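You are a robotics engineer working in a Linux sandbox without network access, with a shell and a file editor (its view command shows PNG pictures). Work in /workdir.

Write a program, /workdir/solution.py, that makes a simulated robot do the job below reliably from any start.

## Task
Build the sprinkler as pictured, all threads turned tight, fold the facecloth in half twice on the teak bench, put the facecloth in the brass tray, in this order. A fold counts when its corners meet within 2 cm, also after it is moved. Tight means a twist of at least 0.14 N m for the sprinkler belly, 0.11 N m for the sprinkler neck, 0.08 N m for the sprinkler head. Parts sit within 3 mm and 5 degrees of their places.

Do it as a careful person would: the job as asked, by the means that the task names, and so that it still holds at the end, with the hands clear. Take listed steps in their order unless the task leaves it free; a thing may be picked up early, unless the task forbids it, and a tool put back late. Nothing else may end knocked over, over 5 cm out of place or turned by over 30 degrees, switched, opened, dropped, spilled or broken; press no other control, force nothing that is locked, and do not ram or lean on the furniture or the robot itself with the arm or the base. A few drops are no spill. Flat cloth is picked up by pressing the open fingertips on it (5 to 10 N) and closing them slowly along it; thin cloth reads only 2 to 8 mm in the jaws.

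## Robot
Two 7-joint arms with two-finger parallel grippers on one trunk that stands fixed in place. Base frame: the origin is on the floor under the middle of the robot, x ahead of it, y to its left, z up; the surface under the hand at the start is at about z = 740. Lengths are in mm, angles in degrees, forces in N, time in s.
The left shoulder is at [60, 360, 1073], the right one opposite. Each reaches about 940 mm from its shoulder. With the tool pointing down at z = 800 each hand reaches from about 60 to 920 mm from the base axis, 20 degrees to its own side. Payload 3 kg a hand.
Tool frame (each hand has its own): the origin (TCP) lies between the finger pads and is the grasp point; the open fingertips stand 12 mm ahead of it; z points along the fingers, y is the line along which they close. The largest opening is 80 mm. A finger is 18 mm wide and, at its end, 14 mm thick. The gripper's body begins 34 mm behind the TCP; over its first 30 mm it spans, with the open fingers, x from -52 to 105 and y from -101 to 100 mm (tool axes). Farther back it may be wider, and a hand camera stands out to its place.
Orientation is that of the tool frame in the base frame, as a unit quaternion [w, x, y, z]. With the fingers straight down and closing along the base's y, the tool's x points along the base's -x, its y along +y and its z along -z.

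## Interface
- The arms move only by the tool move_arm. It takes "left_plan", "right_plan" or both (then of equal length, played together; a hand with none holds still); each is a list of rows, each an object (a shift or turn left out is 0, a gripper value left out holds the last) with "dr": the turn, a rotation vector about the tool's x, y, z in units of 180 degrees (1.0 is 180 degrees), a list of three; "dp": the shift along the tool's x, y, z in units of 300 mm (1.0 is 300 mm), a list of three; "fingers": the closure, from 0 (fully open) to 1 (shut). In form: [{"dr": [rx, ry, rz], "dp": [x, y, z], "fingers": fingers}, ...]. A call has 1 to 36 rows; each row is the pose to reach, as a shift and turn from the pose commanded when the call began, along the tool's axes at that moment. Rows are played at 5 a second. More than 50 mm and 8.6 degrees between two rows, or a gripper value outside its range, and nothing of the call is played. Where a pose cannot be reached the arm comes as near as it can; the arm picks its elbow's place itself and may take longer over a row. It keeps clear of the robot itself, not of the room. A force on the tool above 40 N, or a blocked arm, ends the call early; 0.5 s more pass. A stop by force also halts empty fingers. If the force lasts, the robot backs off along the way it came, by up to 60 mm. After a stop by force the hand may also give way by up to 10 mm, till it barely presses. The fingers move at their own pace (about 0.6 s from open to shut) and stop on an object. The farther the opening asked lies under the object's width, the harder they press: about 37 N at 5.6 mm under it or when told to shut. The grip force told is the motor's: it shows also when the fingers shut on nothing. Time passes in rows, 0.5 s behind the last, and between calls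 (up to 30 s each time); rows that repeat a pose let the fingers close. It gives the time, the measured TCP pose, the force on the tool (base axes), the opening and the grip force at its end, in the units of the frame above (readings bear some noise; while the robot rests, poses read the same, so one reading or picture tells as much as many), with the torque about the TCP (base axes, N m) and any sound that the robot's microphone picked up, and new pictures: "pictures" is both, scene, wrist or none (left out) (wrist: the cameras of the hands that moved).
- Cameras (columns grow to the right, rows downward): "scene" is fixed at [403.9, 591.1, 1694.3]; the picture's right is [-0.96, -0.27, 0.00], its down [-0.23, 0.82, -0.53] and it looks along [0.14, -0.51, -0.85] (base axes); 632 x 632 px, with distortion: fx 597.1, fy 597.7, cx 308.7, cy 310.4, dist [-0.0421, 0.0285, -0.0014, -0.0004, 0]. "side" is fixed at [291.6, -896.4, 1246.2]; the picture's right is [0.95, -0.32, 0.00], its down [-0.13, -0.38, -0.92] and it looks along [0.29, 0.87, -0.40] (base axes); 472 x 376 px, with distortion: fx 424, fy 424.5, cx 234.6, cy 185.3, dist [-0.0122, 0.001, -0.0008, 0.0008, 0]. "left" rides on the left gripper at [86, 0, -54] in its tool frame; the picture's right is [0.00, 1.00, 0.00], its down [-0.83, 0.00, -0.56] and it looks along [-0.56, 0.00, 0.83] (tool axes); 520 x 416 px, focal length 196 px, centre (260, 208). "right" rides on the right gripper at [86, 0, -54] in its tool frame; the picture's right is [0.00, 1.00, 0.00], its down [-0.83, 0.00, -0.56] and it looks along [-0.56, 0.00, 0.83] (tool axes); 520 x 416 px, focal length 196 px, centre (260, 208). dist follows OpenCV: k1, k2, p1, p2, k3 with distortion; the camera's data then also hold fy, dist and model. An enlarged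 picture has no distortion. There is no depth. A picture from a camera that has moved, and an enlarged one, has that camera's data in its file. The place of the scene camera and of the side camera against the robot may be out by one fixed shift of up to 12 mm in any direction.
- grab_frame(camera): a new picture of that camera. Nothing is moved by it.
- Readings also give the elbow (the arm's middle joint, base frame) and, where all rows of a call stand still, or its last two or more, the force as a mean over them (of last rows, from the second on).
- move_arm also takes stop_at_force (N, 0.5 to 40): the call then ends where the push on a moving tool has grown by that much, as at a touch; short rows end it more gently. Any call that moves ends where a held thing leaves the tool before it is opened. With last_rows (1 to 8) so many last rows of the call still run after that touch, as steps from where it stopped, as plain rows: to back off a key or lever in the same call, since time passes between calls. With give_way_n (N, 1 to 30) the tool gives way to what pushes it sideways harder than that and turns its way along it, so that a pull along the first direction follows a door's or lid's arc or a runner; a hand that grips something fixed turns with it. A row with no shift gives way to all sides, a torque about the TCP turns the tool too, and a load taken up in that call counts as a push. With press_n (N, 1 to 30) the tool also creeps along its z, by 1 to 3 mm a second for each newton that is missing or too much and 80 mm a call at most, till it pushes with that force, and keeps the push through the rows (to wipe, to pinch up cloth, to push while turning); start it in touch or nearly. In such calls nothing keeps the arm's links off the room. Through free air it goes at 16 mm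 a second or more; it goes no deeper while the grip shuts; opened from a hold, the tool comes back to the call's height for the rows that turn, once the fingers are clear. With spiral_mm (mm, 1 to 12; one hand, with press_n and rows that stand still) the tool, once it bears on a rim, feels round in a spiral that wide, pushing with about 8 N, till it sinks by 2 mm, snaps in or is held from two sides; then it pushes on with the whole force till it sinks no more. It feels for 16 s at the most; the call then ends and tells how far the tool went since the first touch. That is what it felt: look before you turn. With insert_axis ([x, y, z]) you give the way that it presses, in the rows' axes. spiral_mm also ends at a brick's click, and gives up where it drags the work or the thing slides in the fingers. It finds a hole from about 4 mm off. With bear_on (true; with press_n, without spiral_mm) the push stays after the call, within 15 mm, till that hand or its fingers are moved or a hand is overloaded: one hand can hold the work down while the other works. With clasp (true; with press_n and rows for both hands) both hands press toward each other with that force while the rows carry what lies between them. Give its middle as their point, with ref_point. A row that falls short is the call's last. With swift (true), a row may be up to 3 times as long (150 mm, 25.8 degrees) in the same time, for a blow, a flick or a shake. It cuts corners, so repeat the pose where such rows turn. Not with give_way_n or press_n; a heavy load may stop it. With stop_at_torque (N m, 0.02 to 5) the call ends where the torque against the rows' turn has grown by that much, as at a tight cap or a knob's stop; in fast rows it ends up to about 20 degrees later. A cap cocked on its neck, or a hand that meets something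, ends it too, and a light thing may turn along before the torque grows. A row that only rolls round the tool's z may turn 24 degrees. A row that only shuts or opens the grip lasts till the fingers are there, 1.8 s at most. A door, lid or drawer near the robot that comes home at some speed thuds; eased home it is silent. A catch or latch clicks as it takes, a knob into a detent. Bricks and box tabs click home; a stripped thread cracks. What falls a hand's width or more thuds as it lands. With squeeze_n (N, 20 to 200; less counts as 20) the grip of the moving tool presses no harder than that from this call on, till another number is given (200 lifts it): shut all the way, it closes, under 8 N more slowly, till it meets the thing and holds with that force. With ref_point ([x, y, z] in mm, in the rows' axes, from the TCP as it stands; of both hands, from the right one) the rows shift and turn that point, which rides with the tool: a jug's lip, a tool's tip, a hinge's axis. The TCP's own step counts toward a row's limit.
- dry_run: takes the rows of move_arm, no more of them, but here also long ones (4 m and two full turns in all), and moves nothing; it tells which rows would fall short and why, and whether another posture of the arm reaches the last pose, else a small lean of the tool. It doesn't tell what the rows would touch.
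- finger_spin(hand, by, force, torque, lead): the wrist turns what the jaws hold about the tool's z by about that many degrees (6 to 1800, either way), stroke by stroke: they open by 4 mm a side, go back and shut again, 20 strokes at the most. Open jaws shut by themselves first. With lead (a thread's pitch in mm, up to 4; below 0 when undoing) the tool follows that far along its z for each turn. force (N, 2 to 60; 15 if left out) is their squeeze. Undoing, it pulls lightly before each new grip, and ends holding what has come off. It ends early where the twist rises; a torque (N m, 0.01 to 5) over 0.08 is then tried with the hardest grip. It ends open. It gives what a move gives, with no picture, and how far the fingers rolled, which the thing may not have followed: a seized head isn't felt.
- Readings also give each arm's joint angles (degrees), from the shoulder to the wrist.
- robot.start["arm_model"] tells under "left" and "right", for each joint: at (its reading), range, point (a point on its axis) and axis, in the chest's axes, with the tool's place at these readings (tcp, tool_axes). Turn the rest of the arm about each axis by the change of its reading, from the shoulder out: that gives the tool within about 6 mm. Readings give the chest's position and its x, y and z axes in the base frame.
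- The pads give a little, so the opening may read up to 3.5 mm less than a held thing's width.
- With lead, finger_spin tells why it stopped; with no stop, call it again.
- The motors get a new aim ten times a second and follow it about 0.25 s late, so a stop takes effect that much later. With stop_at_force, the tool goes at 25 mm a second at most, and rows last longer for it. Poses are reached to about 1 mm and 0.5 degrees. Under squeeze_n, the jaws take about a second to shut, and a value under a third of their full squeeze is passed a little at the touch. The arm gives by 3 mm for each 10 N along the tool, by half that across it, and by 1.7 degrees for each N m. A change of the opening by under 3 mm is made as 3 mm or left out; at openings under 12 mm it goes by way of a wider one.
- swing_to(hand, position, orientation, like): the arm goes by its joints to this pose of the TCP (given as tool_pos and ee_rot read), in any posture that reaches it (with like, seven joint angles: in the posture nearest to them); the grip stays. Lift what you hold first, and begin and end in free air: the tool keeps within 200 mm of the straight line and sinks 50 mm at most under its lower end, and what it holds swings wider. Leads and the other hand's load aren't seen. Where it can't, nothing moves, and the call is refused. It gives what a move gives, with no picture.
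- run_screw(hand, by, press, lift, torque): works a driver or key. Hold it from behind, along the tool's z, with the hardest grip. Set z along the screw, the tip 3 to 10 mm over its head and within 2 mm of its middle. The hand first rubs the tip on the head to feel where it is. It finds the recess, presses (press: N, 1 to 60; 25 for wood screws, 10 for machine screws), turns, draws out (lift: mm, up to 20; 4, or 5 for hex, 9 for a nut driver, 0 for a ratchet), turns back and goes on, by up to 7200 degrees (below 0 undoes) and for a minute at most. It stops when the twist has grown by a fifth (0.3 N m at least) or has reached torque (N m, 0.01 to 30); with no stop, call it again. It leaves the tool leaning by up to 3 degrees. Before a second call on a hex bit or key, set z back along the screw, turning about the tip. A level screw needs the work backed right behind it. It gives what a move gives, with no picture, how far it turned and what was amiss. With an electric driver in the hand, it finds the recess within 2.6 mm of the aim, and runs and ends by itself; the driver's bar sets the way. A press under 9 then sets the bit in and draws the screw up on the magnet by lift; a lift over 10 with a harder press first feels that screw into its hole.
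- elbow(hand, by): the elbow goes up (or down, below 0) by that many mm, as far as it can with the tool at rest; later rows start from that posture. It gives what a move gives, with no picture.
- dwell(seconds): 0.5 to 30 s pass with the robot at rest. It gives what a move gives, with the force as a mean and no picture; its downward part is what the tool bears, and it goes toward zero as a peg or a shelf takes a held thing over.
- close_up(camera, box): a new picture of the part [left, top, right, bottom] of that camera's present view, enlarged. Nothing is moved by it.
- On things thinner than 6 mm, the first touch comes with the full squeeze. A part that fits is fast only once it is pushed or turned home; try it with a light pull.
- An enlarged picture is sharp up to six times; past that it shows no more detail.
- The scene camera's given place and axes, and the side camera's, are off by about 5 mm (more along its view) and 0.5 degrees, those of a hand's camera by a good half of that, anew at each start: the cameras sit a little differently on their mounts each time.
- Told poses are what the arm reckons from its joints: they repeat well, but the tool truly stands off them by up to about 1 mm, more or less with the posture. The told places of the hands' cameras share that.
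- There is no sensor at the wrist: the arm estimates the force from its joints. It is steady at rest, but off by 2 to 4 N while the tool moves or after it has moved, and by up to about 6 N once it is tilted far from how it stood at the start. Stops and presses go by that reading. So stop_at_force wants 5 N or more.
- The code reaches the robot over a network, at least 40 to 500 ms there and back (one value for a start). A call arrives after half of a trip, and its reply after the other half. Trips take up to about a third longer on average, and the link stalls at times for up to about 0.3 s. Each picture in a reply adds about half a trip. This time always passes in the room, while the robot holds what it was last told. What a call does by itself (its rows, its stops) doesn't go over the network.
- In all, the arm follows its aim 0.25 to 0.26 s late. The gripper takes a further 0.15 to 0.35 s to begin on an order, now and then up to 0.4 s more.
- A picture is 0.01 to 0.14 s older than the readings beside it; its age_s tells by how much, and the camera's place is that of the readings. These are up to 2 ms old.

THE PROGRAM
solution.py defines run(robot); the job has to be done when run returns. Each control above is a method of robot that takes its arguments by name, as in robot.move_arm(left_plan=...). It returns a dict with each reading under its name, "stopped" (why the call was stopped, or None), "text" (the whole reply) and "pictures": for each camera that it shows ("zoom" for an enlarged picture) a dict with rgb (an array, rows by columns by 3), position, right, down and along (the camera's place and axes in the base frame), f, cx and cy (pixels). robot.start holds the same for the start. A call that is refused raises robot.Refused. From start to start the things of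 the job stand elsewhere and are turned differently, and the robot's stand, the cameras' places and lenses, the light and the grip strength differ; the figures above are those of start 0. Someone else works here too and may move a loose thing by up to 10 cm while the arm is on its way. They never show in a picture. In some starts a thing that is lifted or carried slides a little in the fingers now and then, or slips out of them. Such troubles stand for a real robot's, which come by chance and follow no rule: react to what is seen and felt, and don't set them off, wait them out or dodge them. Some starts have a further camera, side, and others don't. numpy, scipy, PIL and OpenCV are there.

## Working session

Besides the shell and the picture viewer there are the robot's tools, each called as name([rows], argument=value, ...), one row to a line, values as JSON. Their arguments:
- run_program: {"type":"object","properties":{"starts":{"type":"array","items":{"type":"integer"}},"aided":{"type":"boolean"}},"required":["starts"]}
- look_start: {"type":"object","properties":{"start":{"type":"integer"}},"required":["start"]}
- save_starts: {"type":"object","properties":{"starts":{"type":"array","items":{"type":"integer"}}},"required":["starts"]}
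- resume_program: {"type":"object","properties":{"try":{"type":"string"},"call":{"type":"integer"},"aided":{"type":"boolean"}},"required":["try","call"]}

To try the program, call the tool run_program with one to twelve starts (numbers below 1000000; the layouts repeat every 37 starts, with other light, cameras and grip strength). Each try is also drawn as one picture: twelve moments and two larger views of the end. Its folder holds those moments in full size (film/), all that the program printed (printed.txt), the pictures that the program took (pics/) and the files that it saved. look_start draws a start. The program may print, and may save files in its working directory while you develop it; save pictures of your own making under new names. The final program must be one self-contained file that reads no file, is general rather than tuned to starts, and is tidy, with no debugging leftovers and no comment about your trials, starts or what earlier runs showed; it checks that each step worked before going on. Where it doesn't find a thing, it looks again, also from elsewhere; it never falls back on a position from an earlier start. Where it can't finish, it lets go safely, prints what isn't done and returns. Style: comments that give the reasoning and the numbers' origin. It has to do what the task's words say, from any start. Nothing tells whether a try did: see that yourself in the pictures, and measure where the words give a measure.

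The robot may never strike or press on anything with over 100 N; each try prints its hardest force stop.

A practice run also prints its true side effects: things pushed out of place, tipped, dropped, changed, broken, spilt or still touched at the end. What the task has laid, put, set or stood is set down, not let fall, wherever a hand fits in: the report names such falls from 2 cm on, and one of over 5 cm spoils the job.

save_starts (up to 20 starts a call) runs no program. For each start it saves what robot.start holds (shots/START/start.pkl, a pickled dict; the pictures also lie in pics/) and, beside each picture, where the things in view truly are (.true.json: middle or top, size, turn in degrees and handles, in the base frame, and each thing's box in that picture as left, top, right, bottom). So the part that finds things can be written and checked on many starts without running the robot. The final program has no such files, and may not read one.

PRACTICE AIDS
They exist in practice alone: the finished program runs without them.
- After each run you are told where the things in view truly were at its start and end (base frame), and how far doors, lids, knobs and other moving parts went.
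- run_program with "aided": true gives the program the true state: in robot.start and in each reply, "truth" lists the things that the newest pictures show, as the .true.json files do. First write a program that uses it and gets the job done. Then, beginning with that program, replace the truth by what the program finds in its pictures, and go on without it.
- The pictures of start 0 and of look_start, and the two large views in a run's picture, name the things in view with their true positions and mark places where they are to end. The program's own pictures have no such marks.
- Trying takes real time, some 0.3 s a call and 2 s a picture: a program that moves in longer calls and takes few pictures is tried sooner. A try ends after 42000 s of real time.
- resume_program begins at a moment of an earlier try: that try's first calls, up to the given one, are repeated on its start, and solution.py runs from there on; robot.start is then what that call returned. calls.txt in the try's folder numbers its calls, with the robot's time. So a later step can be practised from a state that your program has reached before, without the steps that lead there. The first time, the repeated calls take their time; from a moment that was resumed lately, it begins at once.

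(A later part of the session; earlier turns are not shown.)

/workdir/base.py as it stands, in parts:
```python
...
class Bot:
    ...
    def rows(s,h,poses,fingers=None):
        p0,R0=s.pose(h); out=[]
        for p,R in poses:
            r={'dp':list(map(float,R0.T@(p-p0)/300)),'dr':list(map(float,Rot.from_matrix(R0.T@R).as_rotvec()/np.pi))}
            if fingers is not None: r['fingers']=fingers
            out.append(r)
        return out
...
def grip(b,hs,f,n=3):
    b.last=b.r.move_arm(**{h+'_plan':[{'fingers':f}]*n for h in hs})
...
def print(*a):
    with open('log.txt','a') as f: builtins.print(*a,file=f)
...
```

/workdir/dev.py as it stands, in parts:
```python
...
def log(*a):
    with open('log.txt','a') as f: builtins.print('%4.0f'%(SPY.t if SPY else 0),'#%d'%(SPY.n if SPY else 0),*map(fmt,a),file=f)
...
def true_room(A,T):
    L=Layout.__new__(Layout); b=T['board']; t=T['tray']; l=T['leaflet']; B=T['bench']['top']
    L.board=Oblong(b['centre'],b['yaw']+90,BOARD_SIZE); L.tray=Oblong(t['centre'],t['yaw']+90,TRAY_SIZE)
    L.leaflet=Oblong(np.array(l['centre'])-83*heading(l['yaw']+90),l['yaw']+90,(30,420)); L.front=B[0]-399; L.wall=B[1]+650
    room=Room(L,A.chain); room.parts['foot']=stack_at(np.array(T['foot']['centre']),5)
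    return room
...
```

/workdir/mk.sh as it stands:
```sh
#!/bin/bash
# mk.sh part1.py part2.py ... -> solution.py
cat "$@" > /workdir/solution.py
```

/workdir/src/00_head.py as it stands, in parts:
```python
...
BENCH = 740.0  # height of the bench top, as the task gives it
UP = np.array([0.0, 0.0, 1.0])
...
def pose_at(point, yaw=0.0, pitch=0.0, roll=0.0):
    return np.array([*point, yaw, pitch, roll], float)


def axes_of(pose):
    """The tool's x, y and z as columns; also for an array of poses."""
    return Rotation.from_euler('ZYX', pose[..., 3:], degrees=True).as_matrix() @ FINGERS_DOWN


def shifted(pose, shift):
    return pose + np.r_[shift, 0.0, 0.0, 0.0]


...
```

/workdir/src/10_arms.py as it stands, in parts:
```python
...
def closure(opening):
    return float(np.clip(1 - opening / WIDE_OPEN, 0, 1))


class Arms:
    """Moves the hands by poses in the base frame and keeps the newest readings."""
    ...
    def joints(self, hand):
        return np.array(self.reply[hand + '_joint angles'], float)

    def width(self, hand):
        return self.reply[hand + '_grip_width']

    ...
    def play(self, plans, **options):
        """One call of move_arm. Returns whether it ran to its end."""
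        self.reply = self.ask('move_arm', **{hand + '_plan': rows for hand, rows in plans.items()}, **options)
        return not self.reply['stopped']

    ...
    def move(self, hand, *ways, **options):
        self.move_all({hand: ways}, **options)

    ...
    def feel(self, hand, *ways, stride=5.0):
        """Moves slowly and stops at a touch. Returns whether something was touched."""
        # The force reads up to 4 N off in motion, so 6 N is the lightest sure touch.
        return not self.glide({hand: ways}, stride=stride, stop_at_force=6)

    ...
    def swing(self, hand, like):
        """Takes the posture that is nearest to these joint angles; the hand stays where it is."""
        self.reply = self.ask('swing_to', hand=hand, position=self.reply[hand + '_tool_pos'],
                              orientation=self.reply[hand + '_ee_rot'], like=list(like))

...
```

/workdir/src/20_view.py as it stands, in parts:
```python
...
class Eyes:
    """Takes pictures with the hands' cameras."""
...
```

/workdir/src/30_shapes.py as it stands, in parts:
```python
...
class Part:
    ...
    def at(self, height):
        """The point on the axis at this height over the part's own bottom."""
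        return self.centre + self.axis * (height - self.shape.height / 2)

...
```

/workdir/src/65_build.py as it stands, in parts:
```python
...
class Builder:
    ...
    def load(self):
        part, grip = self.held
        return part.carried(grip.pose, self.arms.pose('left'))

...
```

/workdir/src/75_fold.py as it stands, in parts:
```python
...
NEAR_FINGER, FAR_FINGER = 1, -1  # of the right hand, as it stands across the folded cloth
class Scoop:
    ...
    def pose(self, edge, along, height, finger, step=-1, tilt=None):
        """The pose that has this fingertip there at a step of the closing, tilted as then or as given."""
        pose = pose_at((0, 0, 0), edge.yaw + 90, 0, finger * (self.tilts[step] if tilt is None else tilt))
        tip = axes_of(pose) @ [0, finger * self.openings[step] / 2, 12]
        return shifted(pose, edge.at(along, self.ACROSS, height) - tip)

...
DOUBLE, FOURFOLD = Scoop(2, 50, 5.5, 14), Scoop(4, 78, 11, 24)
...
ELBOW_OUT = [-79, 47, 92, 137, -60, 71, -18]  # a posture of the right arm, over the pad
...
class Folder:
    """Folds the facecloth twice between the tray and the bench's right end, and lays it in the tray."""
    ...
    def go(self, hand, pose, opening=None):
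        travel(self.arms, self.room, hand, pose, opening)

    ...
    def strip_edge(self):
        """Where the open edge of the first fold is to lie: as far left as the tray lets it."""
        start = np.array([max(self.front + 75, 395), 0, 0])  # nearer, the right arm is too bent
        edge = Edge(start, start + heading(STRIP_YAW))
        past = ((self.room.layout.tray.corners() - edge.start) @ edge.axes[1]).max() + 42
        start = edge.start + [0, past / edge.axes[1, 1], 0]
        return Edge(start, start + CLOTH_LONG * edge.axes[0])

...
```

```bash
cd /workdir && sed -n 275,320p src/75_fold.py; cat src/10_arms.py src/90_run.py
```

```text
        arms.move('right', pose_at(line.at(-130, 0, 520), yaw), stride=25, turn=6)
        # That corner hangs some 460 mm down. It touches at a slant and is drawn on, lest it tuck under.
        arms.move('right', *[leaned('right', pose_at(line.at(along, 0, height), yaw)) for along, height in (
            (-110, 490), (60, 415), (230, 330), (350, 250), (410, 190))], stride=20)
        check(self.holds('right'), 'it slipped from the hand')
        if not corner:
            arms.move('right', leaned('right', pose_at(line.at(470, 50, 90), yaw)), stride=20)
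            probe('drawn', line)
            self.let_go()
            self.free_corner = (None, 45)
        return bool(corner)

    def take_diagonal(self):
        """The left hand takes the corner that trails."""
        arms, line = self.arms, self.trail_line()
        arms.raise_elbow('right')
        # The left hand comes in low and leaning back, under the right elbow.
        self.go('left', leaned('left', pose_at(line.at(0, -220, 200), line.yaw), 20), WIDE_OPEN)
        arms.move('left', leaned('left', pose_at(line.at(0, -20, 190), line.yaw), 20))
        corner = self.corner_near('left', line.at(70, 30), 150, line.yaw + 180 + np.arange(-70, 71, 5))
        log('  trailing', (corner.tip - line.start) @ line.axes.T, corner.way - line.yaw - 180, corner.clear, 'yaw', arms.pose('right')[3])
        probe('trail', line)
        check(corner.clear > 0.5, 'no corner trailed')
        # It is next taken up by this corner, or dropped afresh, lest one fold lead to another.
        self.free_corner = (corner.tip, 60 * (self.attempt % 3 < 2))
        check(norm((arms.pose('right')[:3] - corner.tip)[:2]) > 335, 'it did not hang by a corner')
        check(self.take_corner('left', corner, (-45, -45, -80)), 'the pinches missed the trailing corner')
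        self.free_corner = (corner.tip, 0)

    def both(self, edge, span, *stations, lean_above=190):
        """Ways for both hands, a span apart along an edge, through (across, height) stations."""
        ways = {hand: [] for hand in HANDS}
        for across, height in stations:
            half = np.sqrt(span ** 2 - np.ptp(height * self.hang) ** 2) / 2
            for hand, side, share in zip(HANDS, (-1, 1), self.hang):
                pose = pose_at(edge.at(edge.length / 2 + side * half, across, height * share), edge.yaw + 90 * (side + 1))
                # Held high, the left hand leans back to keep out of the right arm's way.
                ways[hand].append(leaned(hand, pose, 18 * (hand == 'left' and height > lean_above)))
        return ways

    def span(self):
        return norm((self.arms.pose('left') - self.arms.pose('right'))[:3])

    def carry_both(self, edge, span, *stations, stride=20, **options):
        self.arms.move_all(self.both(edge, span, *stations, **options), stride=stride)
        check(all(map(self.holds, HANDS)), 'it slipped from a hand')


# ---------------------------------------------------------------- the arms
HANDS = ('left', 'right')
WIDE_OPEN = 80.0
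GIVE = 0.3  # mm that the arm gives along the tool for each newton, as the task gives it


def closure(opening):
    return float(np.clip(1 - opening / WIDE_OPEN, 0, 1))


class Arms:
    """Moves the hands by poses in the base frame and keeps the newest readings."""

    def __init__(self, robot):
        self.robot = robot
        self.reply = robot.start
        self.yaw_near = dict.fromkeys(HANDS, 0.0)
        self.chain = {hand: Chain(robot.start, hand) for hand in HANDS}

    def pose(self, hand):
        w, x, y, z = self.reply[hand + '_ee_rot']
        turn = Rotation.from_quat([x, y, z, w]) * Rotation.from_matrix(FINGERS_DOWN)
        yaw, pitch, roll = turn.as_euler('ZYX', degrees=True)
        yaw = self.yaw_near[hand] + wrap(yaw - self.yaw_near[hand])
        return pose_at(self.reply[hand + '_tool_pos'], yaw, pitch, roll)

    def joints(self, hand):
        return np.array(self.reply[hand + '_joint angles'], float)

    def width(self, hand):
        return self.reply[hand + '_grip_width']

    def push(self, hand):
        """How hard the tool presses along its fingers."""
        return -axes_of(self.pose(hand))[:, 2] @ self.reply[hand + '_contact_force']

    def rows(self, hand, poses, opening=None):
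        """Poses as rows of move_arm, which count from the present pose along the tool's axes."""
        now = self.pose(hand)
        axes = axes_of(now)
        shifts = (poses[:, :3] - now[:3]) @ axes / 300
        turns = Rotation.from_matrix(axes.T @ axes_of(poses)).as_rotvec() / np.pi
        for before, turn in zip(turns, turns[1:]):
            if norm(turn - before) > 1:  # past half a turn a rotation vector flips over
                turn -= 2 * unit(turn)
        grip = {} if opening is None else {'fingers': closure(opening)}
        return [{'dp': p.tolist(), 'dr': r.tolist(), **grip} for p, r in zip(shifts, turns)]

    def ask(self, control, **arguments):
        """Calls one of the robot's controls. A refusal has moved nothing, and counts as a mishap."""
        try:
            return getattr(self.robot, control)(**arguments)
        except self.robot.Refused as refusal:
            raise Mishap(f'{control} was refused ({refusal})') from None

    def play(self, plans, **options):
        """One call of move_arm. Returns whether it ran to its end."""
        self.reply = self.ask('move_arm', **{hand + '_plan': rows for hand, rows in plans.items()}, **options)
        return not self.reply['stopped']

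    def glide(self, ways, opening=None, stride=40.0, turn=8.0, **options):
        """Takes one hand or both through their waypoints. Returns whether they got there."""
        hands = list(ways)
        points = np.array([[self.pose(hand), *ways[hand]] for hand in hands]).swapaxes(0, 1)
        steps = steps_through(points, stride, turn)
        for first in range(0, len(steps), 36):
            part = steps[first:first + 36]
            plans = {hand: self.rows(hand, part[:, k], opening) for k, hand in enumerate(hands)}
            self.yaw_near.update({hand: part[len(part) // 2, k, 3] for k, hand in enumerate(hands)})
            if not self.play(plans, **options):
                return False
            # A row out of reach ends the call without a stop being told.
            miss = np.array([self.pose(hand) for hand in hands]) - part[-1]
            if norm(miss[:, :3]).max() > 12 or np.abs(miss[:, 4]).max() > 4:
                return False
        return True

    def move_all(self, ways, **options):
        if not self.glide(ways, **options):
            raise Mishap(self.reply['stopped'] or 'a pose was out of reach')

    def move(self, hand, *ways, **options):
        self.move_all({hand: ways}, **options)

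    def rise(self, hand, z):
        """Lifts a hand straight up, unless it is that high already."""
        if self.pose(hand)[2] < z:
            self.move(hand, at_height(self.pose(hand), z))

    def settle(self, hand, pose):
        """Moves, then makes up for what the arm fell short by."""
        self.move(hand, pose)
        if norm((self.pose(hand) - pose)[:3]) > 0.3:
            self.move(hand, pose)

    def feel(self, hand, *ways, stride=5.0):
        """Moves slowly and stops at a touch. Returns whether something was touched."""
        # The force reads up to 4 N off in motion, so 6 N is the lightest sure touch.
        return not self.glide({hand: ways}, stride=stride, stop_at_force=6)

    def grip(self, hands, opening, **options):
        self.play({hand: [{'fingers': closure(opening)}] * 3 for hand in hands}, **options)

    def open_slowly(self, hands, opening, step):
        openings = np.r_[np.arange(max(map(self.width, hands)) + step, opening, step), opening, opening]
        self.play({hand: [{'fingers': closure(each)} for each in openings] for hand in hands})

    def advance(self, hand, distance):
        """Shifts the tool along its fingers, or back for a distance below 0."""
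        count = int(abs(distance) // 30) + 1
        return self.play({hand: [{'dp': [0, 0, distance * k / count / 300]}
                                 for k in range(1, count + 1)]})

    def roll(self, hand, angle, pace=22.0, **options):
        """Turns a hand that points down about its fingers; above 0 is clockwise from above."""
        count = int(np.ceil(abs(angle) / pace))
        self.yaw_near[hand] = self.pose(hand)[3] - angle / 2
        return self.play({hand: [{'dr': [0, 0, angle * k / count / 180]}
                                 for k in range(1, count + 1)]}, **options)

    def ease(self, hand):
        """Takes back the push that a pressing call leaves on."""
        self.advance(hand, -GIVE * max(self.push(hand) - 1, 0))

    def raise_elbow(self, hand):
        """Move by move the elbow drifts to one side; this brings it back over the arm."""
        points = self.chain[hand].forward(self.joints(hand))[0]
        if abs((points[3] - points[0]) @ unit(np.cross(points[4] - points[0], UP))) > 60:
            self.reply = self.ask('elbow', hand=hand, by=100)

    def swing(self, hand, like):
        """Takes the posture that is nearest to these joint angles; the hand stays where it is."""
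        self.reply = self.ask('swing_to', hand=hand, position=self.reply[hand + '_tool_pos'],
                              orientation=self.reply[hand + '_ee_rot'], like=list(like))

    def unwind(self, hand):
        """Takes the posture that the arm had at the start."""
        self.raise_elbow(hand)
        self.swing(hand, self.chain[hand].told.tolist())

    def reaches(self, hand, *ways):
        """Whether the arm could follow these waypoints from its present posture."""
        steps = steps_through([self.pose(hand), *ways], stride=400, turn=45)
        reply = self.ask('dry_run', **{hand + '_plan': self.rows(hand, steps[:36])})
        return 'short' not in reply['text']


# ---------------------------------------------------------------- the job
def leave_off(arms, let_go):
    """Ends with nothing in the hands and with the hands clear, as far as the arms can still move."""
    for _ in range(3):
        try:
            return let_go()
        except Mishap as mishap:
            print(f'Letting go: {mishap}.')
    for hand in HANDS:  # the plain way: down till what is held bears on something, open, and up
        with contextlib.suppress(Mishap):
            if arms.reply[hand + '_finger_force'] > 5:
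                arms.feel(hand, at_height(arms.pose(hand), BENCH + 25))
                arms.grip([hand], WIDE_OPEN)
            arms.rise(hand, OVER_ALL)


def run(robot):
    arms = Arms(robot)
    eyes = Eyes(arms)
    builder = Builder(arms, eyes)
    if not builder.build():
        # The steps have to be taken in their order, so the cloth stays as it lies.
        leave_off(arms, builder.free_the_hand)
        missing = ', '.join(step.shape.name for step in STEPS[builder.built:])
        print(f'Not done: the sprinkler (it lacks: {missing}), folding the facecloth, putting it in the tray.')
        return
    folder = Folder(arms, eyes, builder.room)
    folded = folder.fold()
    leave_off(arms, folder.let_go)
    print('Done.' if folded else 'The sprinkler is built. Not done: folding the facecloth, putting it in the tray.')
```

```bash
cd /workdir && cat dev.py ef.py e23.py e24.py e25.py tools/mk24.sh tools/stops.py
```

```text
# ---- dev hooks
import builtins, pickle, time
SPY=None
def fmt(a):
    if isinstance(a,Part):
        t=SPY.truth.get(a.shape.name) if SPY else None
        e=' err%s/%d'%(fmt(a.at(SH0[a.shape.name].height/2)-t['centre']),t['tilt']) if t else ''
        return '%s%s t%.0f az%.0f%s'%(a.shape.name,fmt(a.centre.round()),a.tilt,bearing(a.axis),e)
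    if isinstance(a,(np.ndarray,list,tuple)): return '['+' '.join(fmt(x) for x in a)+']'
    if isinstance(a,(float,np.floating)): return ('%.2f'%a if abs(a)<1 else '%.1f'%a).rstrip('0').rstrip('.')
    return str(a)
SH0={s.name:s for s in (FOOT,BELLY,THIMBLE,NECK,COLLAR,HEAD)}
def log(*a):
    with open('log.txt','a') as f: builtins.print('%4.0f'%(SPY.t if SPY else 0),'#%d'%(SPY.n if SPY else 0),*map(fmt,a),file=f)
def print(*a):
    log('PRINT',*a); builtins.print(*a)
def extra(r):
    std=('time_s','left_','right_','chest','left joints','right joints','stops so far','head pan','hardest press')
    return [l[:200] for l in r['text'].split('\n') if not l.startswith(std)]
class Spy:
    def __init__(s,robot):
        global SPY; SPY=s
        s.robot=robot; s.start=robot.start; s.Refused=robot.Refused; s.truth={}; s.shots=[]; s.moves=[]; s.tag=''; s.t=0; s.n=0; s.w=80; s.note(robot.start)
    def note(s,r):
        s.t=r.get('time_s') or s.t; s.w={h:r.get(h+'_grip_width') for h in HANDS} if r.get('left_grip_width') is not None else s.w
        for t in r.get('truth') or []: s.truth[t['name'].split()[-1] if t['name']!='towel tray' else 'towel']=t
    def __getattr__(s,name):
        f=getattr(s.robot,name)
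        def call(**kw):
            r=f(**kw); s.note(r); s.n+=1
            if name in('grab_frame','close_up'):
                for p in r['pictures'].values():
                    s.shots.append((s.n,{k:v for k,v in p.items() if k!='rgb'},dict(s.truth),s.w.get(kw['camera'],80)))
            elif name!='dry_run':
                s.moves.append((s.n,name,kw,{k:v for k,v in r.items() if k not in('pictures','truth')}))
                e=[x for x in extra(r) if 'changed by as much' not in x and x.strip()]
                if e: log('   !',e)
            return r
        return call
    def dump(s): pickle.dump(s.shots,open('shots.pkl','wb')); pickle.dump(({k:v for k,v in s.start.items() if k!='pictures'},s.moves),open('moves.pkl','wb'))
def guarded(f):
    def run(robot):
        R=Spy(robot)
        try: f(R)
        except Exception:
            import traceback; log(traceback.format_exc())
        finally: R.dump()
    return run
def true_room(A,T):
    L=Layout.__new__(Layout); b=T['board']; t=T['tray']; l=T['leaflet']; B=T['bench']['top']
    L.board=Oblong(b['centre'],b['yaw']+90,BOARD_SIZE); L.tray=Oblong(t['centre'],t['yaw']+90,TRAY_SIZE)
    L.leaflet=Oblong(np.array(l['centre'])-83*heading(l['yaw']+90),l['yaw']+90,(30,420)); L.front=B[0]-399; L.wall=B[1]+650
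    room=Room(L,A.chain); room.parts['foot']=stack_at(np.array(T['foot']['centre']),5)
    return room
def true_corners(tag='',camera='scene'):
    SPY.truth.pop('facecloth',None)
    for c in (camera,'right','left'):
        SPY.grab_frame(camera=c)
        if 'facecloth' in SPY.truth: break
    t=SPY.truth['facecloth']; C=np.array(t['own_corners'],float)
    if tag: log(tag,C.round(),'open',t['lies_open'],'top',t['top_z'])
    return C
HEAPS=np.array([[704,-246,515,-354],[684,-247,483,-332],[725,-187,582,-333],[737,-280,624,-464],[649,-425,464,-555],[651,-269,481,-411],[630,-316,434,-398],[771,-332,567,-401],[662,-291,469,-396],[814,-305,614,-367],[679,-233,563,-405],[587,-252,380,-331],[612,-318,495,-483],[701,-219,527,-353],[646,-187,477,-335],[635,-211,490,-341],[603,-316,468,-459],[609,-222,429,-343],[666,-256,469,-328],[687,-291,504,-419],[729,-224,544,-341],[755,-194,563,-284],[718,-334,538,-450],[616,-169,452,-315],[733,-302,622,-501],[670,-261,484,-370],[592,-218,425,-359],[631,-246,483,-403],[731,-375,546,-491],[688,-211,517,-330],[621,-198,430,-288],[665,-201,556,-398],[627,-328,454,-451],[684,-203,540,-345],[735,-326,571,-472],[774,-217,584,-333],[764,-239,589,-365]])
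def layout_index(C): return int(norm(HEAPS-np.r_[C[1][:2],C[3][:2]]).argmin())
def probe(tag,o):
    if tag=='tray':
        t=SPY.truth.get('tray')
        if t: log('   tray err',(o.centre-t['centre'])[:2],wrap(2*(o.yaw-t['yaw']-90))/2)
        return
    if tag=='oblique':
        F,pad=o; F.eyes.closer('left',pad.at([-20,60],[[-20],[60]],[[[0]],[[40]]]).reshape(-1,3)); return
    if tag=='done': log('DONE'); return after(*o)
    if tag in('tail','piece','corner','trail','third') and 'facecloth' in SPY.truth: C=np.array(SPY.truth['facecloth']['own_corners'],float)
    else:
        try: C=true_corners('','scene' if tag in('stretched','steep') else 'right')
        except KeyError: return
    if tag=='corner': k=norm(C-o.tip).argmin(); log('   corner',o.tip[:2],o.way,o.clear,'T',k,(C[k]-o.tip).round()); return
    d=spatial.distance.squareform(spatial.distance.pdist(C[:,:2])); t=SPY.truth['facecloth']
    log('   T',tag,((C-o.start)@o.axes.T).round(),'max',d.max().round(),'open',t['lies_open'],'top',t['top_z']-BENCH)
def after(F,pad): pass
def dev_folder(R):
    A=Arms(R); E=Eyes(A); T=dict(R.truth)
    if 'leaflet' not in T: T['leaflet']=dict(centre=[T['board']['centre'][0]+400,T['board']['centre'][1],0],yaw=-90)
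    room=true_room(A,T); foot=room.parts['foot']=stack_at(np.array(T['foot']['centre']),0)
    views=[]; spot=at_height(foot.centre+[-60,150,0],1040); b=bearing(foot.centre-spot)
    for d in (-25,25):
        A.move('left',pose_at(spot,b+d)); views.append(E.closer('left',foot.envelope(18)))
    m=np.zeros(6); align(views,foot,(0,0,0,0),(12,8,6,4,3,2,1.5,1,0.7,0.7),m); E.mount['left']=m
    return Folder(A,E,room)
def attempts(F,n,rest=lambda F,span:F.put_in_tray(F.fold_across(F.fold_lengthwise(span)))):
    for _ in range(n):
        try: rest(F,F.spread_out()); log('DONE'); return True
        except Mishap as m: print('Facecloth:',m)
        finally: F.attempt+=1
whole=run
TUNE['attempts']=9
def vary(k): TUNE.update(slack=(0,8)[k%2],land=(34,31)[k%2]); log('VARIANT',TUNE['slack'])
def after(F,pad):
    if getattr(F,'again',0) or SPY.t>1500: return
    F.again=1; vary(TUNE['slack']==0)
    for F.attempt in range(F.attempt+1,F.attempt+4):
        try: F.put_in_tray(F.fold_across(F.fold_lengthwise(F.spread_out()))); log('DONE'); return
        except Mishap as m: print('Facecloth:',m)
@guarded
def run(R):
    vary(int(R.start['left_tool_pos'][0])); whole(R)
@guarded
def run(R):
    global FOURFOLD
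    FOURFOLD=Scoop(4,OPEN,8,26)
    R.grab_frame(camera='scene'); A=Arms(R); E=Eyes(A); T=dict(R.truth)
    for h,m in zip(HANDS,MOUNTS): E.mount[h]=np.r_[m[:3],np.radians(m[3:])]
    if 'leaflet' not in T: T['leaflet']=dict(centre=[T['board']['centre'][0]+400,T['board']['centre'][1],0],yaw=-90)
    room=true_room(A,T); F=Folder(A,E,room); F.calibrated=True; A.yaw_near['right']=70
    C=true_corners(); c=C[C[:,2].argmin()]; order=np.argsort(C[:,2])
    try: pad=F.put_in_tray(Edge(c,c+198*heading(-19))); log('DONE'); C=true_corners()[order]; print(fmt(((C-C[0])@pad.axes.T).round()),spatial.distance.pdist(C[:,:2]).max())
    except Mishap as m: print(m)
@guarded
def run(R):
    A=Arms(R); A.yaw_near['right']=70; p=A.pose('right')
    pad=Edge(np.zeros(3),heading(p[3]-90)); s=(p-FOURFOLD.pose(pad,61,76.5,FAR_FINGER,0))[:3]; pad=Edge(s,s+198*heading(p[3]-90))
    def trial(name,press=10,less=0,rowpress=True,n=8,hold=False,**opt):
        S=FOURFOLD; poses=np.array([S.pose(pad,61,S.pile,1*FAR_FINGER,k,S.tilts[k]-less) for k in range(len(S.openings))])
        A.move('right',shifted(poses[0],UP*25),opening=66,**opt); A.feel('right',shifted(poses[0],UP)); A.grip(['right'],66,press_n=press)
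        poses[:,2]+=A.pose('right')[2]-poses[0,2]
        rows=A.rows('right',np.vstack([poses[0],poses[:n]])); op=S.openings[1:n+2]*(not hold)+66*hold
        ok=A.play({'right':[{**r,'fingers':closure(o)} for r,o in zip(rows,op)]},**({'press_n':press} if rowpress else {}))
        log(name,ok,poses[0,2]-BENCH,A.width('right'),A.reply['right_contact_force'],[l for l in A.reply['text'].split('\n') if l.startswith('hardest')])
        A.move('right',shifted(A.pose('right'),UP*25))
    trial('base',n=4); trial('nojaw',n=4,hold=True); trial('less1.5',less=1.5,n=4); trial('less3',less=3,n=4); trial('press5',press=5,n=4); trial('norowpress',rowpress=False,n=4)
    trial('squeeze',n=4,squeeze_n=60); trial('squeeze2',n=4,squeeze_n=30); trial('base',n=4,squeeze_n=200)
#!/bin/bash
# mk24.sh RUNDIR OPEN
cd /workdir
python3 - "$1" "$2" > /tmp/vars.py <<'P'
import sys,re
M=[[float(x) if x not in('-','') else 0 for g in re.findall(r'\[([^\]]*)\]',l)[:2] for x in g.split(' ')] for l in open(f'runs/{sys.argv[1]}/log.txt') if ' mount ' in l]
print('MOUNTS=',M[-2:]); print('OPEN=',sys.argv[2])
P
./mk.sh src/*.py dev.py ef.py /tmp/vars.py e24.py
import pickle,glob,sys,re,numpy as np
for run in sys.argv[1:]:
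  for d in sorted(glob.glob(f'/workdir/runs/{run}_start*')):
    st,mv=pickle.load(open(d+'/moves.pkl','rb')); out=[]
    for n,name,kw,r in mv:
        m=re.search(r'row (\d+) \((\w+) hand\).*limit at (\d+)',r.get('stopped') or '')
        if m: h=m[2]; out.append('#%d %s r%s/%d %sN p%s z%.0f w%.0f'%(n,h[0],m[1],len(kw[h+'_plan']),m[3],kw.get('press_n'),r[h+'_tool_pos'][2]-740,r[h+'_grip_width']))
    print(d.split('start')[1],' | '.join(out))
```

```bash
cd /workdir; python3 tools/stops.py 060; ls runs | tail -20; df -h /workdir | tail -1
```

```text
12 #932 r r2/23 44N p10 z21 w71 | #934 r r2/21 65N p10 z21 w63 | #936 r r2/19 40N p10 z21 w55 | #938 r r2/17 58N p10 z21 w49 | #940 r r2/15 65N p10 z22 w41 | #942 r r2/13 51N p10 z22 w35 | #1204 r r7/23 44N p10 z21 w53 | #1206 r r2/16 60N p10 z22 w44 | #1208 r r2/14 40N p10 z21 w39
18 #663 r r2/23 40N p10 z21 w69 | #665 r r2/21 40N p10 z21 w64 | #667 r r2/19 42N p10 z21 w59 | #669 r r2/18 42N p10 z21 w51 | #671 r r2/16 67N p10 z21 w44 | #673 r r2/14 68N p10 z21 w37 | #815 r r2/23 56N p10 z21 w69 | #817 r r2/21 40N p10 z21 w61 | #819 r r4/18 59N p10 z21 w37 | #821 r r2/11 48N p10 z21 w22
24 #904 r r12/23 40N p10 z21 w35
25 #707 r r5/23 40N p10 z21 w60 | #709 r r2/18 62N p10 z21 w51 | #711 r r2/16 40N p10 z21 w46 | #713 r r2/14 57N p10 z21 w36
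31 #582 r r2/23 48N p10 z21 w71
34 #598 r r2/23 40N p10 z21 w70 | #600 r r2/21 40N p10 z21 w64 | #602 r r2/19 40N p10 z21 w54 | #604 r r2/16 76N p10 z21 w46 | #606 r r2/14 61N p10 z21 w36 | #755 r r2/23 62N p10 z21 w69 | #757 r r2/20 40N p10 z21 w58 | #759 r r2/17 58N p10 z21 w48 | #761 r r2/15 50N p10 z21 w40 | #763 r r2/12 43N p10 z21 w30
39 
4 #594 r r2/23 61N p10 z22 w71 | #596 r r4/21 46N p10 z22 w55 | #598 r r3/17 43N p10 z21 w44 | #600 r r2/14 55N p10 z22 w37
42 #796 r r5/23 48N p10 z21 w59 | #798 r r2/18 68N p10 z21 w51
48 #163 l r1/1 48N p15 z107 w19 | #164 l r1/1 48N p15 z107 w19 | #940 r r10/23 40N p10 z21 w41
60 #913 r r2/22 63N p10 z21 w64
9 
057_start31
058_start31
059_start18
059_start24
059_start25
059_start4
059_start7
059_start9
060_start12
060_start18
060_start24
060_start25
060_start31
060_start34
060_start39
060_start4
060_start42
060_start48
060_start60
060_start9
/dev/vda        252G  3.0G   79G   4% /
```

```bash
cd /workdir && python3 - <<'P'
import pickle,re,numpy as np
st,mv=pickle.load(open('runs/060_start31/moves.pkl','rb'))
idx=[i for i,(n,name,kw,r) in enumerate(mv) if 'limit at' in (r.get('stopped') or '')]
print(idx)
i0=idx[0]
for n,name,kw,r in mv[i0-4:i0+8]:
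    print(n,name,len(kw.get('right_plan',[])),{k:v for k,v in kw.items() if 'plan' not in k},r['time_s'],r['right_tool_pos'],r['right_contact_force'],r['right_ft_torque'],r['right_grip_width'],r['right_finger_force'],r['right_joint angles'])
    print('    ',[l[:300] for l in r['text'].split('\n') if not l.startswith(('time_s','left','right_','chest'))])
P
```

```text
[447]
577 move_arm 2 {} 998.9 [513.8, -279.2, 930.3] [-0.5, 1.9, 2.4] [-0.28, -0.11, 0.0] 79.8 0.0 [-74.8, 44.6, 91.0, 135.7, -57.9, 69.2, -17.6]
     ["right joints allow a turn about the tool's z of: [220.0, -200.0]"]
579 move_arm 5 {} 1000.9 [415.1, -196.9, 821.5] [-1.2, 1.2, 0.1] [-0.09, -0.33, -0.15] 79.8 0.1 [-63.0, 42.0, 76.5, 153.0, -87.4, 45.0, 16.1]
     ["right joints allow a turn about the tool's z of: [100.0, -220.0]"]
580 move_arm 12 {'stop_at_force': 6} 1003.9 [417.3, -196.8, 762.2] [0.5, 2.8, 0.0] [-0.48, -0.09, -0.23] 79.8 0.4 [-52.3, 48.5, 62.6, 148.5, -99.5, 45.2, 23.0]
     ["right joints allow a turn about the tool's z of: [100.0, -230.0]"]
581 move_arm 3 {'press_n': 10} 1005.0 [417.8, -196.9, 761.3] [-2.4, 0.8, 9.3] [-0.34, 0.3, -0.14] 79.8 0.1 [-52.3, 48.7, 62.3, 148.3, -99.2, 44.8, 22.2]
     ["right joints allow a turn about the tool's z of: [100.0, -230.0]"]
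582 move_arm 23 {'press_n': 10} 1006.2 [417.6, -196.9, 761.1] [0.5, 3.1, 1.7] [-0.52, -0.13, -0.3] 70.9 0.9 [-52.1, 48.5, 62.3, 148.5, -99.8, 45.0, 23.2]
     ["right joints allow a turn about the tool's z of: [100.0, -230.0]", 'stops so far: 1, the hardest at 48 N', 'stopped in row 2 (right hand): the force on the tool passed its limit at 48 N (the readings are from after the stop); the commanded pose is now the measured one']
583 move_arm 3 {'press_n': 10} 1007.4 [417.6, -196.9, 760.6] [0.5, 1.5, 8.8] [-0.39, 0.13, -0.23] 70.7 0.0 [-52.1, 48.6, 62.2, 148.3, -99.5, 44.8, 22.7]
     ["right joints allow a turn about the tool's z of: [100.0, -230.0]", 'stops so far: 1, the hardest at 48 N']
584 move_arm 21 {'press_n': 10} 1012.8 [444.2, -205.8, 762.8] [-3.4, 2.5, 8.7] [-0.65, -0.25, -0.38] 14.0 35.1 [-50.4, 47.0, 61.1, 146.6, -105.9, 45.6, 27.6]
     ["right joints allow a turn about the tool's z of: [100.0, -240.0]", 'stops so far: 1, the hardest at 48 N']
586 move_arm 12 {} 1015.9 [500.5, -226.4, 882.6] [1.0, 1.9, 0.3] [-0.28, -0.05, -0.3] 13.4 32.3 [-69.8, 36.8, 83.1, 145.6, -78.3, 44.2, 3.2]
     ["right joints allow a turn about the tool's z of: [130.0, -210.0]", 'stops so far: 1, the hardest at 48 N']
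589 move_arm 9 {} 1018.6 [549.0, -242.1, 971.5] [0.3, 3.1, -1.5] [-0.41, -0.05, -0.45] 13.4 32.9 [-78.6, 39.1, 96.3, 138.2, -65.7, 53.6, -10.6]
     ["right joints allow a turn about the tool's z of: [150.0, -200.0]", 'stops so far: 1, the hardest at 48 N']
590 move_arm 16 {} 1022.4 [655.3, 69.5, 961.0] [0.1, 1.9, 0.0] [-0.31, -0.18, -0.38] 13.1 31.4 [-10.4, 55.9, 66.6, 88.6, -68.3, 63.8, -26.4]
     ["right joints allow a turn about the tool's z of: [150.0, -180.0]", 'stops so far: 1, the hardest at 48 N']
591 move_arm 8 {} 1024.6 [598.1, 61.5, 891.0] [-0.4, 3.2, -1.2] [-0.27, -0.28, -0.39] 13.1 31.3 [-13.3, 55.2, 64.0, 101.7, -73.8, 56.4, -16.6]
     ["right joints allow a turn about the tool's z of: [140.0, -190.0]", 'stops so far: 1, the hardest at 48 N']
592 move_arm 8 {} 1026.8 [538.5, 55.1, 828.6] [0.4, 3.4, -0.5] [-0.25, -0.16, -0.55] 13.1 32.0 [-13.0, 55.2, 60.1, 111.2, -81.2, 50.8, -5.3]
     ["right joints allow a turn about the tool's z of: [210.0, -200.0]", 'stops so far: 1, the hardest at 48 N']
```

```bash
cd /workdir && ls runs | head -3; grep -h -E "^ *[0-9]+ #[0-9]+ (base|nojaw|less|press5|norow|squeeze)" runs/055*/log.txt | cut -c1-200; sed -n 1,88p src/00_head.py
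```

```text
003_start0
004_start1
005_start1
 252 #4 base True 21.4 47.7 [-5.8 -2.1 10.7] []
 259 #9 nojaw False 21.2 66.3 [-0.1 -1.9 5.3] []
 265 #14 less1.5 True 20.4 48.4 [-3.3 -0.4 8.6] []
 272 #19 less3 True 21 47.4 [0.6 -1.8 10.2] []
 278 #24 press5 True 21.7 46.5 [0.6 -0.3 4.7] []
 284 #29 norowpress False 21.3 56.1 [1.3 0.7 1.5] []
 291 #34 squeeze True 21.6 46.5 [-3.3 -1.1 12.9] []
 299 #39 squeeze2 True 22.1 45.9 [-1.6 1.4 6.8] []
 306 #44 base True 22.2 47.4 [-2.1 1.8 8.1] []
"""Builds the sprinkler, folds the facecloth twice and lays it in the brass tray.

Lengths are in mm, angles in degrees, forces in N, all in the robot's base frame.
"""
import contextlib
import copy
import itertools
from collections import namedtuple

import cv2
import numpy as np
from scipy import ndimage, optimize, spatial
from scipy.spatial.transform import Rotation

BENCH = 740.0  # height of the bench top, as the task gives it
UP = np.array([0.0, 0.0, 1.0])


class Mishap(Exception):
    """A step did not turn out as planned; the caller looks again and has another go."""


def check(condition, otherwise):
    if not condition:
        raise Mishap(otherwise)


# ---------------------------------------------------------------- geometry
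# A pose is [x, y, z, yaw, pitch, roll]. With all angles 0 the fingers point down, close along
# the base's y, and the hand's camera is on the robot's side. Yaw is the hand's heading; it is
# never wrapped, so that it also tells how far the wrist is wound. A positive pitch leans the
# hand's body toward its heading and raises the camera.
FINGERS_DOWN = np.diag([-1.0, 1.0, -1.0])


def pose_at(point, yaw=0.0, pitch=0.0, roll=0.0):
    return np.array([*point, yaw, pitch, roll], float)


def axes_of(pose):
    """The tool's x, y and z as columns; also for an array of poses."""
    return Rotation.from_euler('ZYX', pose[..., 3:], degrees=True).as_matrix() @ FINGERS_DOWN


def shifted(pose, shift):
    return pose + np.r_[shift, 0.0, 0.0, 0.0]


def backed(pose, distance):
    """The pose drawn back along its own fingers."""
    return shifted(pose, -distance * axes_of(pose)[:, 2])


def at_height(thing, z):
    """A point or a pose, brought to another height."""
    return np.r_[thing[:2], z, thing[3:]]


def norm(v):
    return np.linalg.norm(v, axis=-1)


def unit(v):
    return v / np.maximum(norm(v), 1e-9)[..., None]


def heading(degrees):
    angle = np.radians(degrees)
    return np.stack([np.cos(angle), np.sin(angle), 0 * angle], -1)


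def bearing(v):
    return np.degrees(np.arctan2(v[1], v[0]))


def wrap(degrees):
    return (degrees + 180) % 360 - 180


def steps_through(ways, stride=40.0, turn=8.0):
    """Cuts the legs between waypoints into even steps. Each waypoint has one pose a hand."""
    steps = []
    for a, b in zip(ways, ways[1:]):
        d = np.atleast_2d(b - a)
        count = int(np.ceil(max(norm(d[:, :3]).max() / stride,
                                (norm(d[:, 3:5]) + np.abs(d[:, 5])).max() / turn, 1)))
        steps += [a + (b - a) * k / count for k in range(1, count + 1)]
    return np.array(steps)
```

```bash
cd /workdir && cat > e27.py <<'P'
import re
@guarded
def run(R):
    A=Arms(R); E=Eyes(A); T=dict(R.truth)
    if 'leaflet' not in T: T['leaflet']=dict(centre=[T['board']['centre'][0]+400,T['board']['centre'][1],0],yaw=-90)
    F=Folder(A,E,true_room(A,T)); pad=F.strip_edge(); S=FOURFOLD
    F.go('right',pose_at(pad.at(150,70,190),pad.yaw+90))
    def trial(name,press=10,less=0,pitch=0,along=73,finger=FAR_FINGER,skip=1,slow=1,**opt):
        out=[]
        poses=np.array([S.pose(pad,along,S.pile,finger,k,S.tilts[k]-less) for k in range(len(S.openings))]); poses[:,4]+=pitch
        # heel on one level
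        for p,o in zip(poses,S.openings): p[2]-=min((p[:3]+axes_of(p)@[x,-finger*(o/2+14),12])[2] for x in(-9,9))-BENCH
        A.move('right',shifted(poses[0],UP*25),opening=78,**opt); A.feel('right',shifted(poses[0],UP))
        for _ in range(10):
            step=np.abs(S.openings-A.width('right')).argmin()
            if step>12: break
            A.grip(['right'],S.openings[step],press_n=press); poses[:,2]+=A.pose('right')[2]-poses[step,2]
            ks=list(range(step,14,skip)); P=np.vstack([poses[step],poses[ks]]); op=S.openings[np.minimum(np.r_[ks,ks[-1]]+skip,15)]
            if slow>1: P=np.array([a+(b-a)*(k+1)/slow for a,b in zip(np.vstack([P[:1],P]),P) for k in range(slow)]); op=np.repeat(op,slow)
            if A.play({'right':[{**r,'fingers':closure(o)} for r,o in zip(A.rows('right',P),op)]},press_n=press): break
            m=re.search(r'row (\d+).*limit at (\d+)',A.reply['stopped']); out.append('r%s:%sN'%(m[1],m[2]) if m else A.reply['stopped'][:40])
        log(name,out,A.reply['right_contact_force'],A.joints('right').round())
        A.move('right',shifted(A.pose('right'),UP*60))
    trial('elbowup'); trial('elbowup')
    A.move('right',pose_at(pad.at(150,70,190),pad.yaw+90)); A.swing('right',ELBOW_OUT)
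    for _ in range(2):
        trial('base'); trial('press5',press=5); trial('press2',press=2); trial('pitch4',pitch=4); trial('pitch-4',pitch=-4); trial('less5',less=5)
        trial('skip2',skip=2); trial('slow2',slow=2); trial('reverse',finger=NEAR_FINGER,along=0); trial('squeeze',squeeze_n=60); trial('base',squeeze_n=200)
P
./mk.sh src/*.py dev.py ef.py e27.py
```

```text
(no output)
```

run_program(starts=[12,18,34], aided=true)

```text
start 12: the program ran to its end; ended at 435 s after 273 calls; force stops 92, the hardest at 99 N; side effects: none; picture: runs/061_start12/film.png
truly, at the start (base frame, mm): sprinkler foot middle [460.0, 154.0, 769.0], turned 162.0 degrees; sieve thimble middle [349.0, 272.0, 762.0], turned -113.0 degrees; petal collar middle [545.0, 327.0, 750.0], turned 149.0 degrees; sprinkler belly middle [597.0, 175.0, 776.0], turned 95.0 degrees; sprinkler neck middle [449.0, 240.0, 761.0], turned -167.0 degrees; sprinkler head middle [343.0, 118.0, 763.0], turned 119.0 degrees; facecloth middle [591.0, -431.0, 761.0], its own corners [[513.0, -338.0, 764.0], [612.0, -318.0, 743.0], [612.0, -373.0, 750.0], [495.0, -483.0, 743.0]], 28% lying open; teak bench top [683.0, 78.0, 740.0], turned -90.0 degrees; towel tray top [496.0, -64.0, 744.0], turned -81.0 degrees; sprinkler board middle [488.0, 207.0, 745.0], turned -90.0 degrees; brass tray middle [496.0, -64.0, 749.0], turned -81.0 degrees; sprinkler leaflet middle [827.0, 47.0, 873.0], turned -98.0 degrees
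truly, at the end (base frame, mm): sprinkler foot middle [460.0, 154.0, 769.0], turned 162.0 degrees; sieve thimble middle [349.0, 272.0, 762.0], turned -113.0 degrees; petal collar middle [545.0, 327.0, 750.0], turned 149.0 degrees; sprinkler belly middle [597.0, 175.0, 776.0], turned 95.0 degrees; sprinkler neck middle [449.0, 240.0, 761.0], turned -167.0 degrees; sprinkler head middle [343.0, 118.0, 763.0], turned 119.0 degrees; facecloth middle [591.0, -431.0, 761.0], its own corners [[513.0, -338.0, 764.0], [612.0, -318.0, 743.0], [612.0, -373.0, 750.0], [495.0, -483.0, 743.0]], 28% lying open; teak bench top [683.0, 78.0, 740.0], turned -90.0 degrees; towel tray top [496.0, -64.0, 744.0], turned -81.0 degrees; brass tray middle [496.0, -64.0, 749.0], turned -81.0 degrees; sprinkler board middle [488.0, 207.0, 745.0], turned -90.0 degrees; sprinkler leaflet middle [827.0, 47.0, 873.0], turned -98.0 degrees

start 18: the program ran to its end; ended at 359 s after 275 calls; force stops 94, the hardest at 98 N; side effects: none; picture: runs/061_start18/film.png
truly, at the start (base frame, mm): sprinkler foot middle [482.0, 190.0, 769.0], turned 123.0 degrees; sieve thimble middle [424.0, 267.0, 762.0], turned 114.0 degrees; sprinkler belly middle [524.0, 314.0, 776.0], turned 144.0 degrees; sprinkler neck middle [598.0, 228.0, 761.0], turned -4.0 degrees; sprinkler head middle [387.0, 161.0, 763.0], turned -87.0 degrees; facecloth middle [585.0, -332.0, 761.0], its own corners [[581.0, -220.0, 763.0], [666.0, -256.0, 743.0], [646.0, -297.0, 749.0], [469.0, -328.0, 746.0]], 27% lying open; teak bench top [683.0, 128.0, 740.0], turned -90.0 degrees; towel tray top [477.0, -13.0, 744.0], turned -87.0 degrees; sprinkler board middle [488.0, 257.0, 745.0], turned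 -90.0 degrees; sprinkler leaflet middle [790.0, 68.0, 873.0], turned -89.0 degrees; brass tray middle [477.0, -13.0, 749.0], turned -87.0 degrees
truly, at the end (base frame, mm): sprinkler foot middle [482.0, 190.0, 769.0], turned 123.0 degrees; sieve thimble middle [424.0, 267.0, 762.0], turned 114.0 degrees; sprinkler belly middle [524.0, 314.0, 776.0], turned 144.0 degrees; sprinkler neck middle [598.0, 228.0, 761.0], turned -4.0 degrees; sprinkler head middle [387.0, 161.0, 763.0], turned -87.0 degrees; facecloth middle [585.0, -332.0, 761.0], its own corners [[581.0, -220.0, 763.0], [666.0, -256.0, 743.0], [646.0, -297.0, 749.0], [469.0, -328.0, 746.0]], 27% lying open; teak bench top [683.0, 128.0, 740.0], turned -90.0 degrees; towel tray top [477.0, -13.0, 744.0], turned -87.0 degrees; brass tray middle [477.0, -13.0, 749.0], turned -87.0 degrees; sprinkler board middle [488.0, 257.0, 745.0], turned -90.0 degrees; sprinkler leaflet middle [790.0, 68.0, 873.0], turned -89.0 degrees

start 34: the program ran to its end; ended at 364 s after 273 calls; force stops 91, the hardest at 95 N; side effects: none; picture: runs/061_start34/film.png
truly, at the start (base frame, mm): sprinkler foot middle [470.0, 163.0, 769.0], turned -2.0 degrees; sieve thimble middle [416.0, 244.0, 762.0], turned -71.0 degrees; petal collar middle [442.0, 318.0, 754.0], turned 23.0 degrees; sprinkler belly middle [590.0, 237.0, 776.0], turned 0.0 degrees; sprinkler neck middle [493.0, 244.0, 761.0], turned -150.0 degrees; sprinkler head middle [575.0, 334.0, 752.0], turned -1.0 degrees; facecloth middle [683.0, -428.0, 761.0], its own corners [[614.0, -324.0, 756.0], [735.0, -326.0, 743.0], [727.0, -366.0, 748.0], [571.0, -472.0, 752.0]], 27% lying open; teak bench top [683.0, 78.0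, 740.0], turned -90.0 degrees; towel tray top [500.0, -78.0, 744.0], turned -110.0 degrees; sprinkler leaflet middle [797.0, 102.0, 873.0], turned -90.0 degrees; sprinkler board middle [496.0, 206.0, 745.0], turned -89.0 degrees; brass tray middle [500.0, -78.0, 749.0], turned -110.0 degrees
truly, at the end (base frame, mm): sprinkler foot middle [470.0, 163.0, 769.0], turned -2.0 degrees; sieve thimble middle [416.0, 244.0, 762.0], turned -71.0 degrees; petal collar middle [442.0, 318.0, 754.0], turned 23.0 degrees; sprinkler belly middle [590.0, 237.0, 776.0], turned 0.0 degrees; sprinkler neck middle [493.0, 244.0, 761.0], turned -150.0 degrees; sprinkler head middle [575.0, 334.0, 752.0], turned -1.0 degrees; facecloth middle [683.0, -428.0, 761.0], its own corners [[614.0, -324.0, 756.0], [735.0, -326.0, 743.0], [727.0, -366.0, 748.0], [571.0, -472.0, 752.0]], 27% lying open; teak bench top [683.0, 78.0, 740.0], turned -90.0 degrees; towel tray top [500.0, -78.0, 744.0], turned -110.0 degrees; brass tray middle [500.0, -78.0, 749.0], turned -110.0 degrees; sprinkler leaflet middle [797.0, 102.0, 873.0], turned -90.0 degrees; sprinkler board middle [496.0, 206.0, 745.0], turned -89.0 degrees
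```

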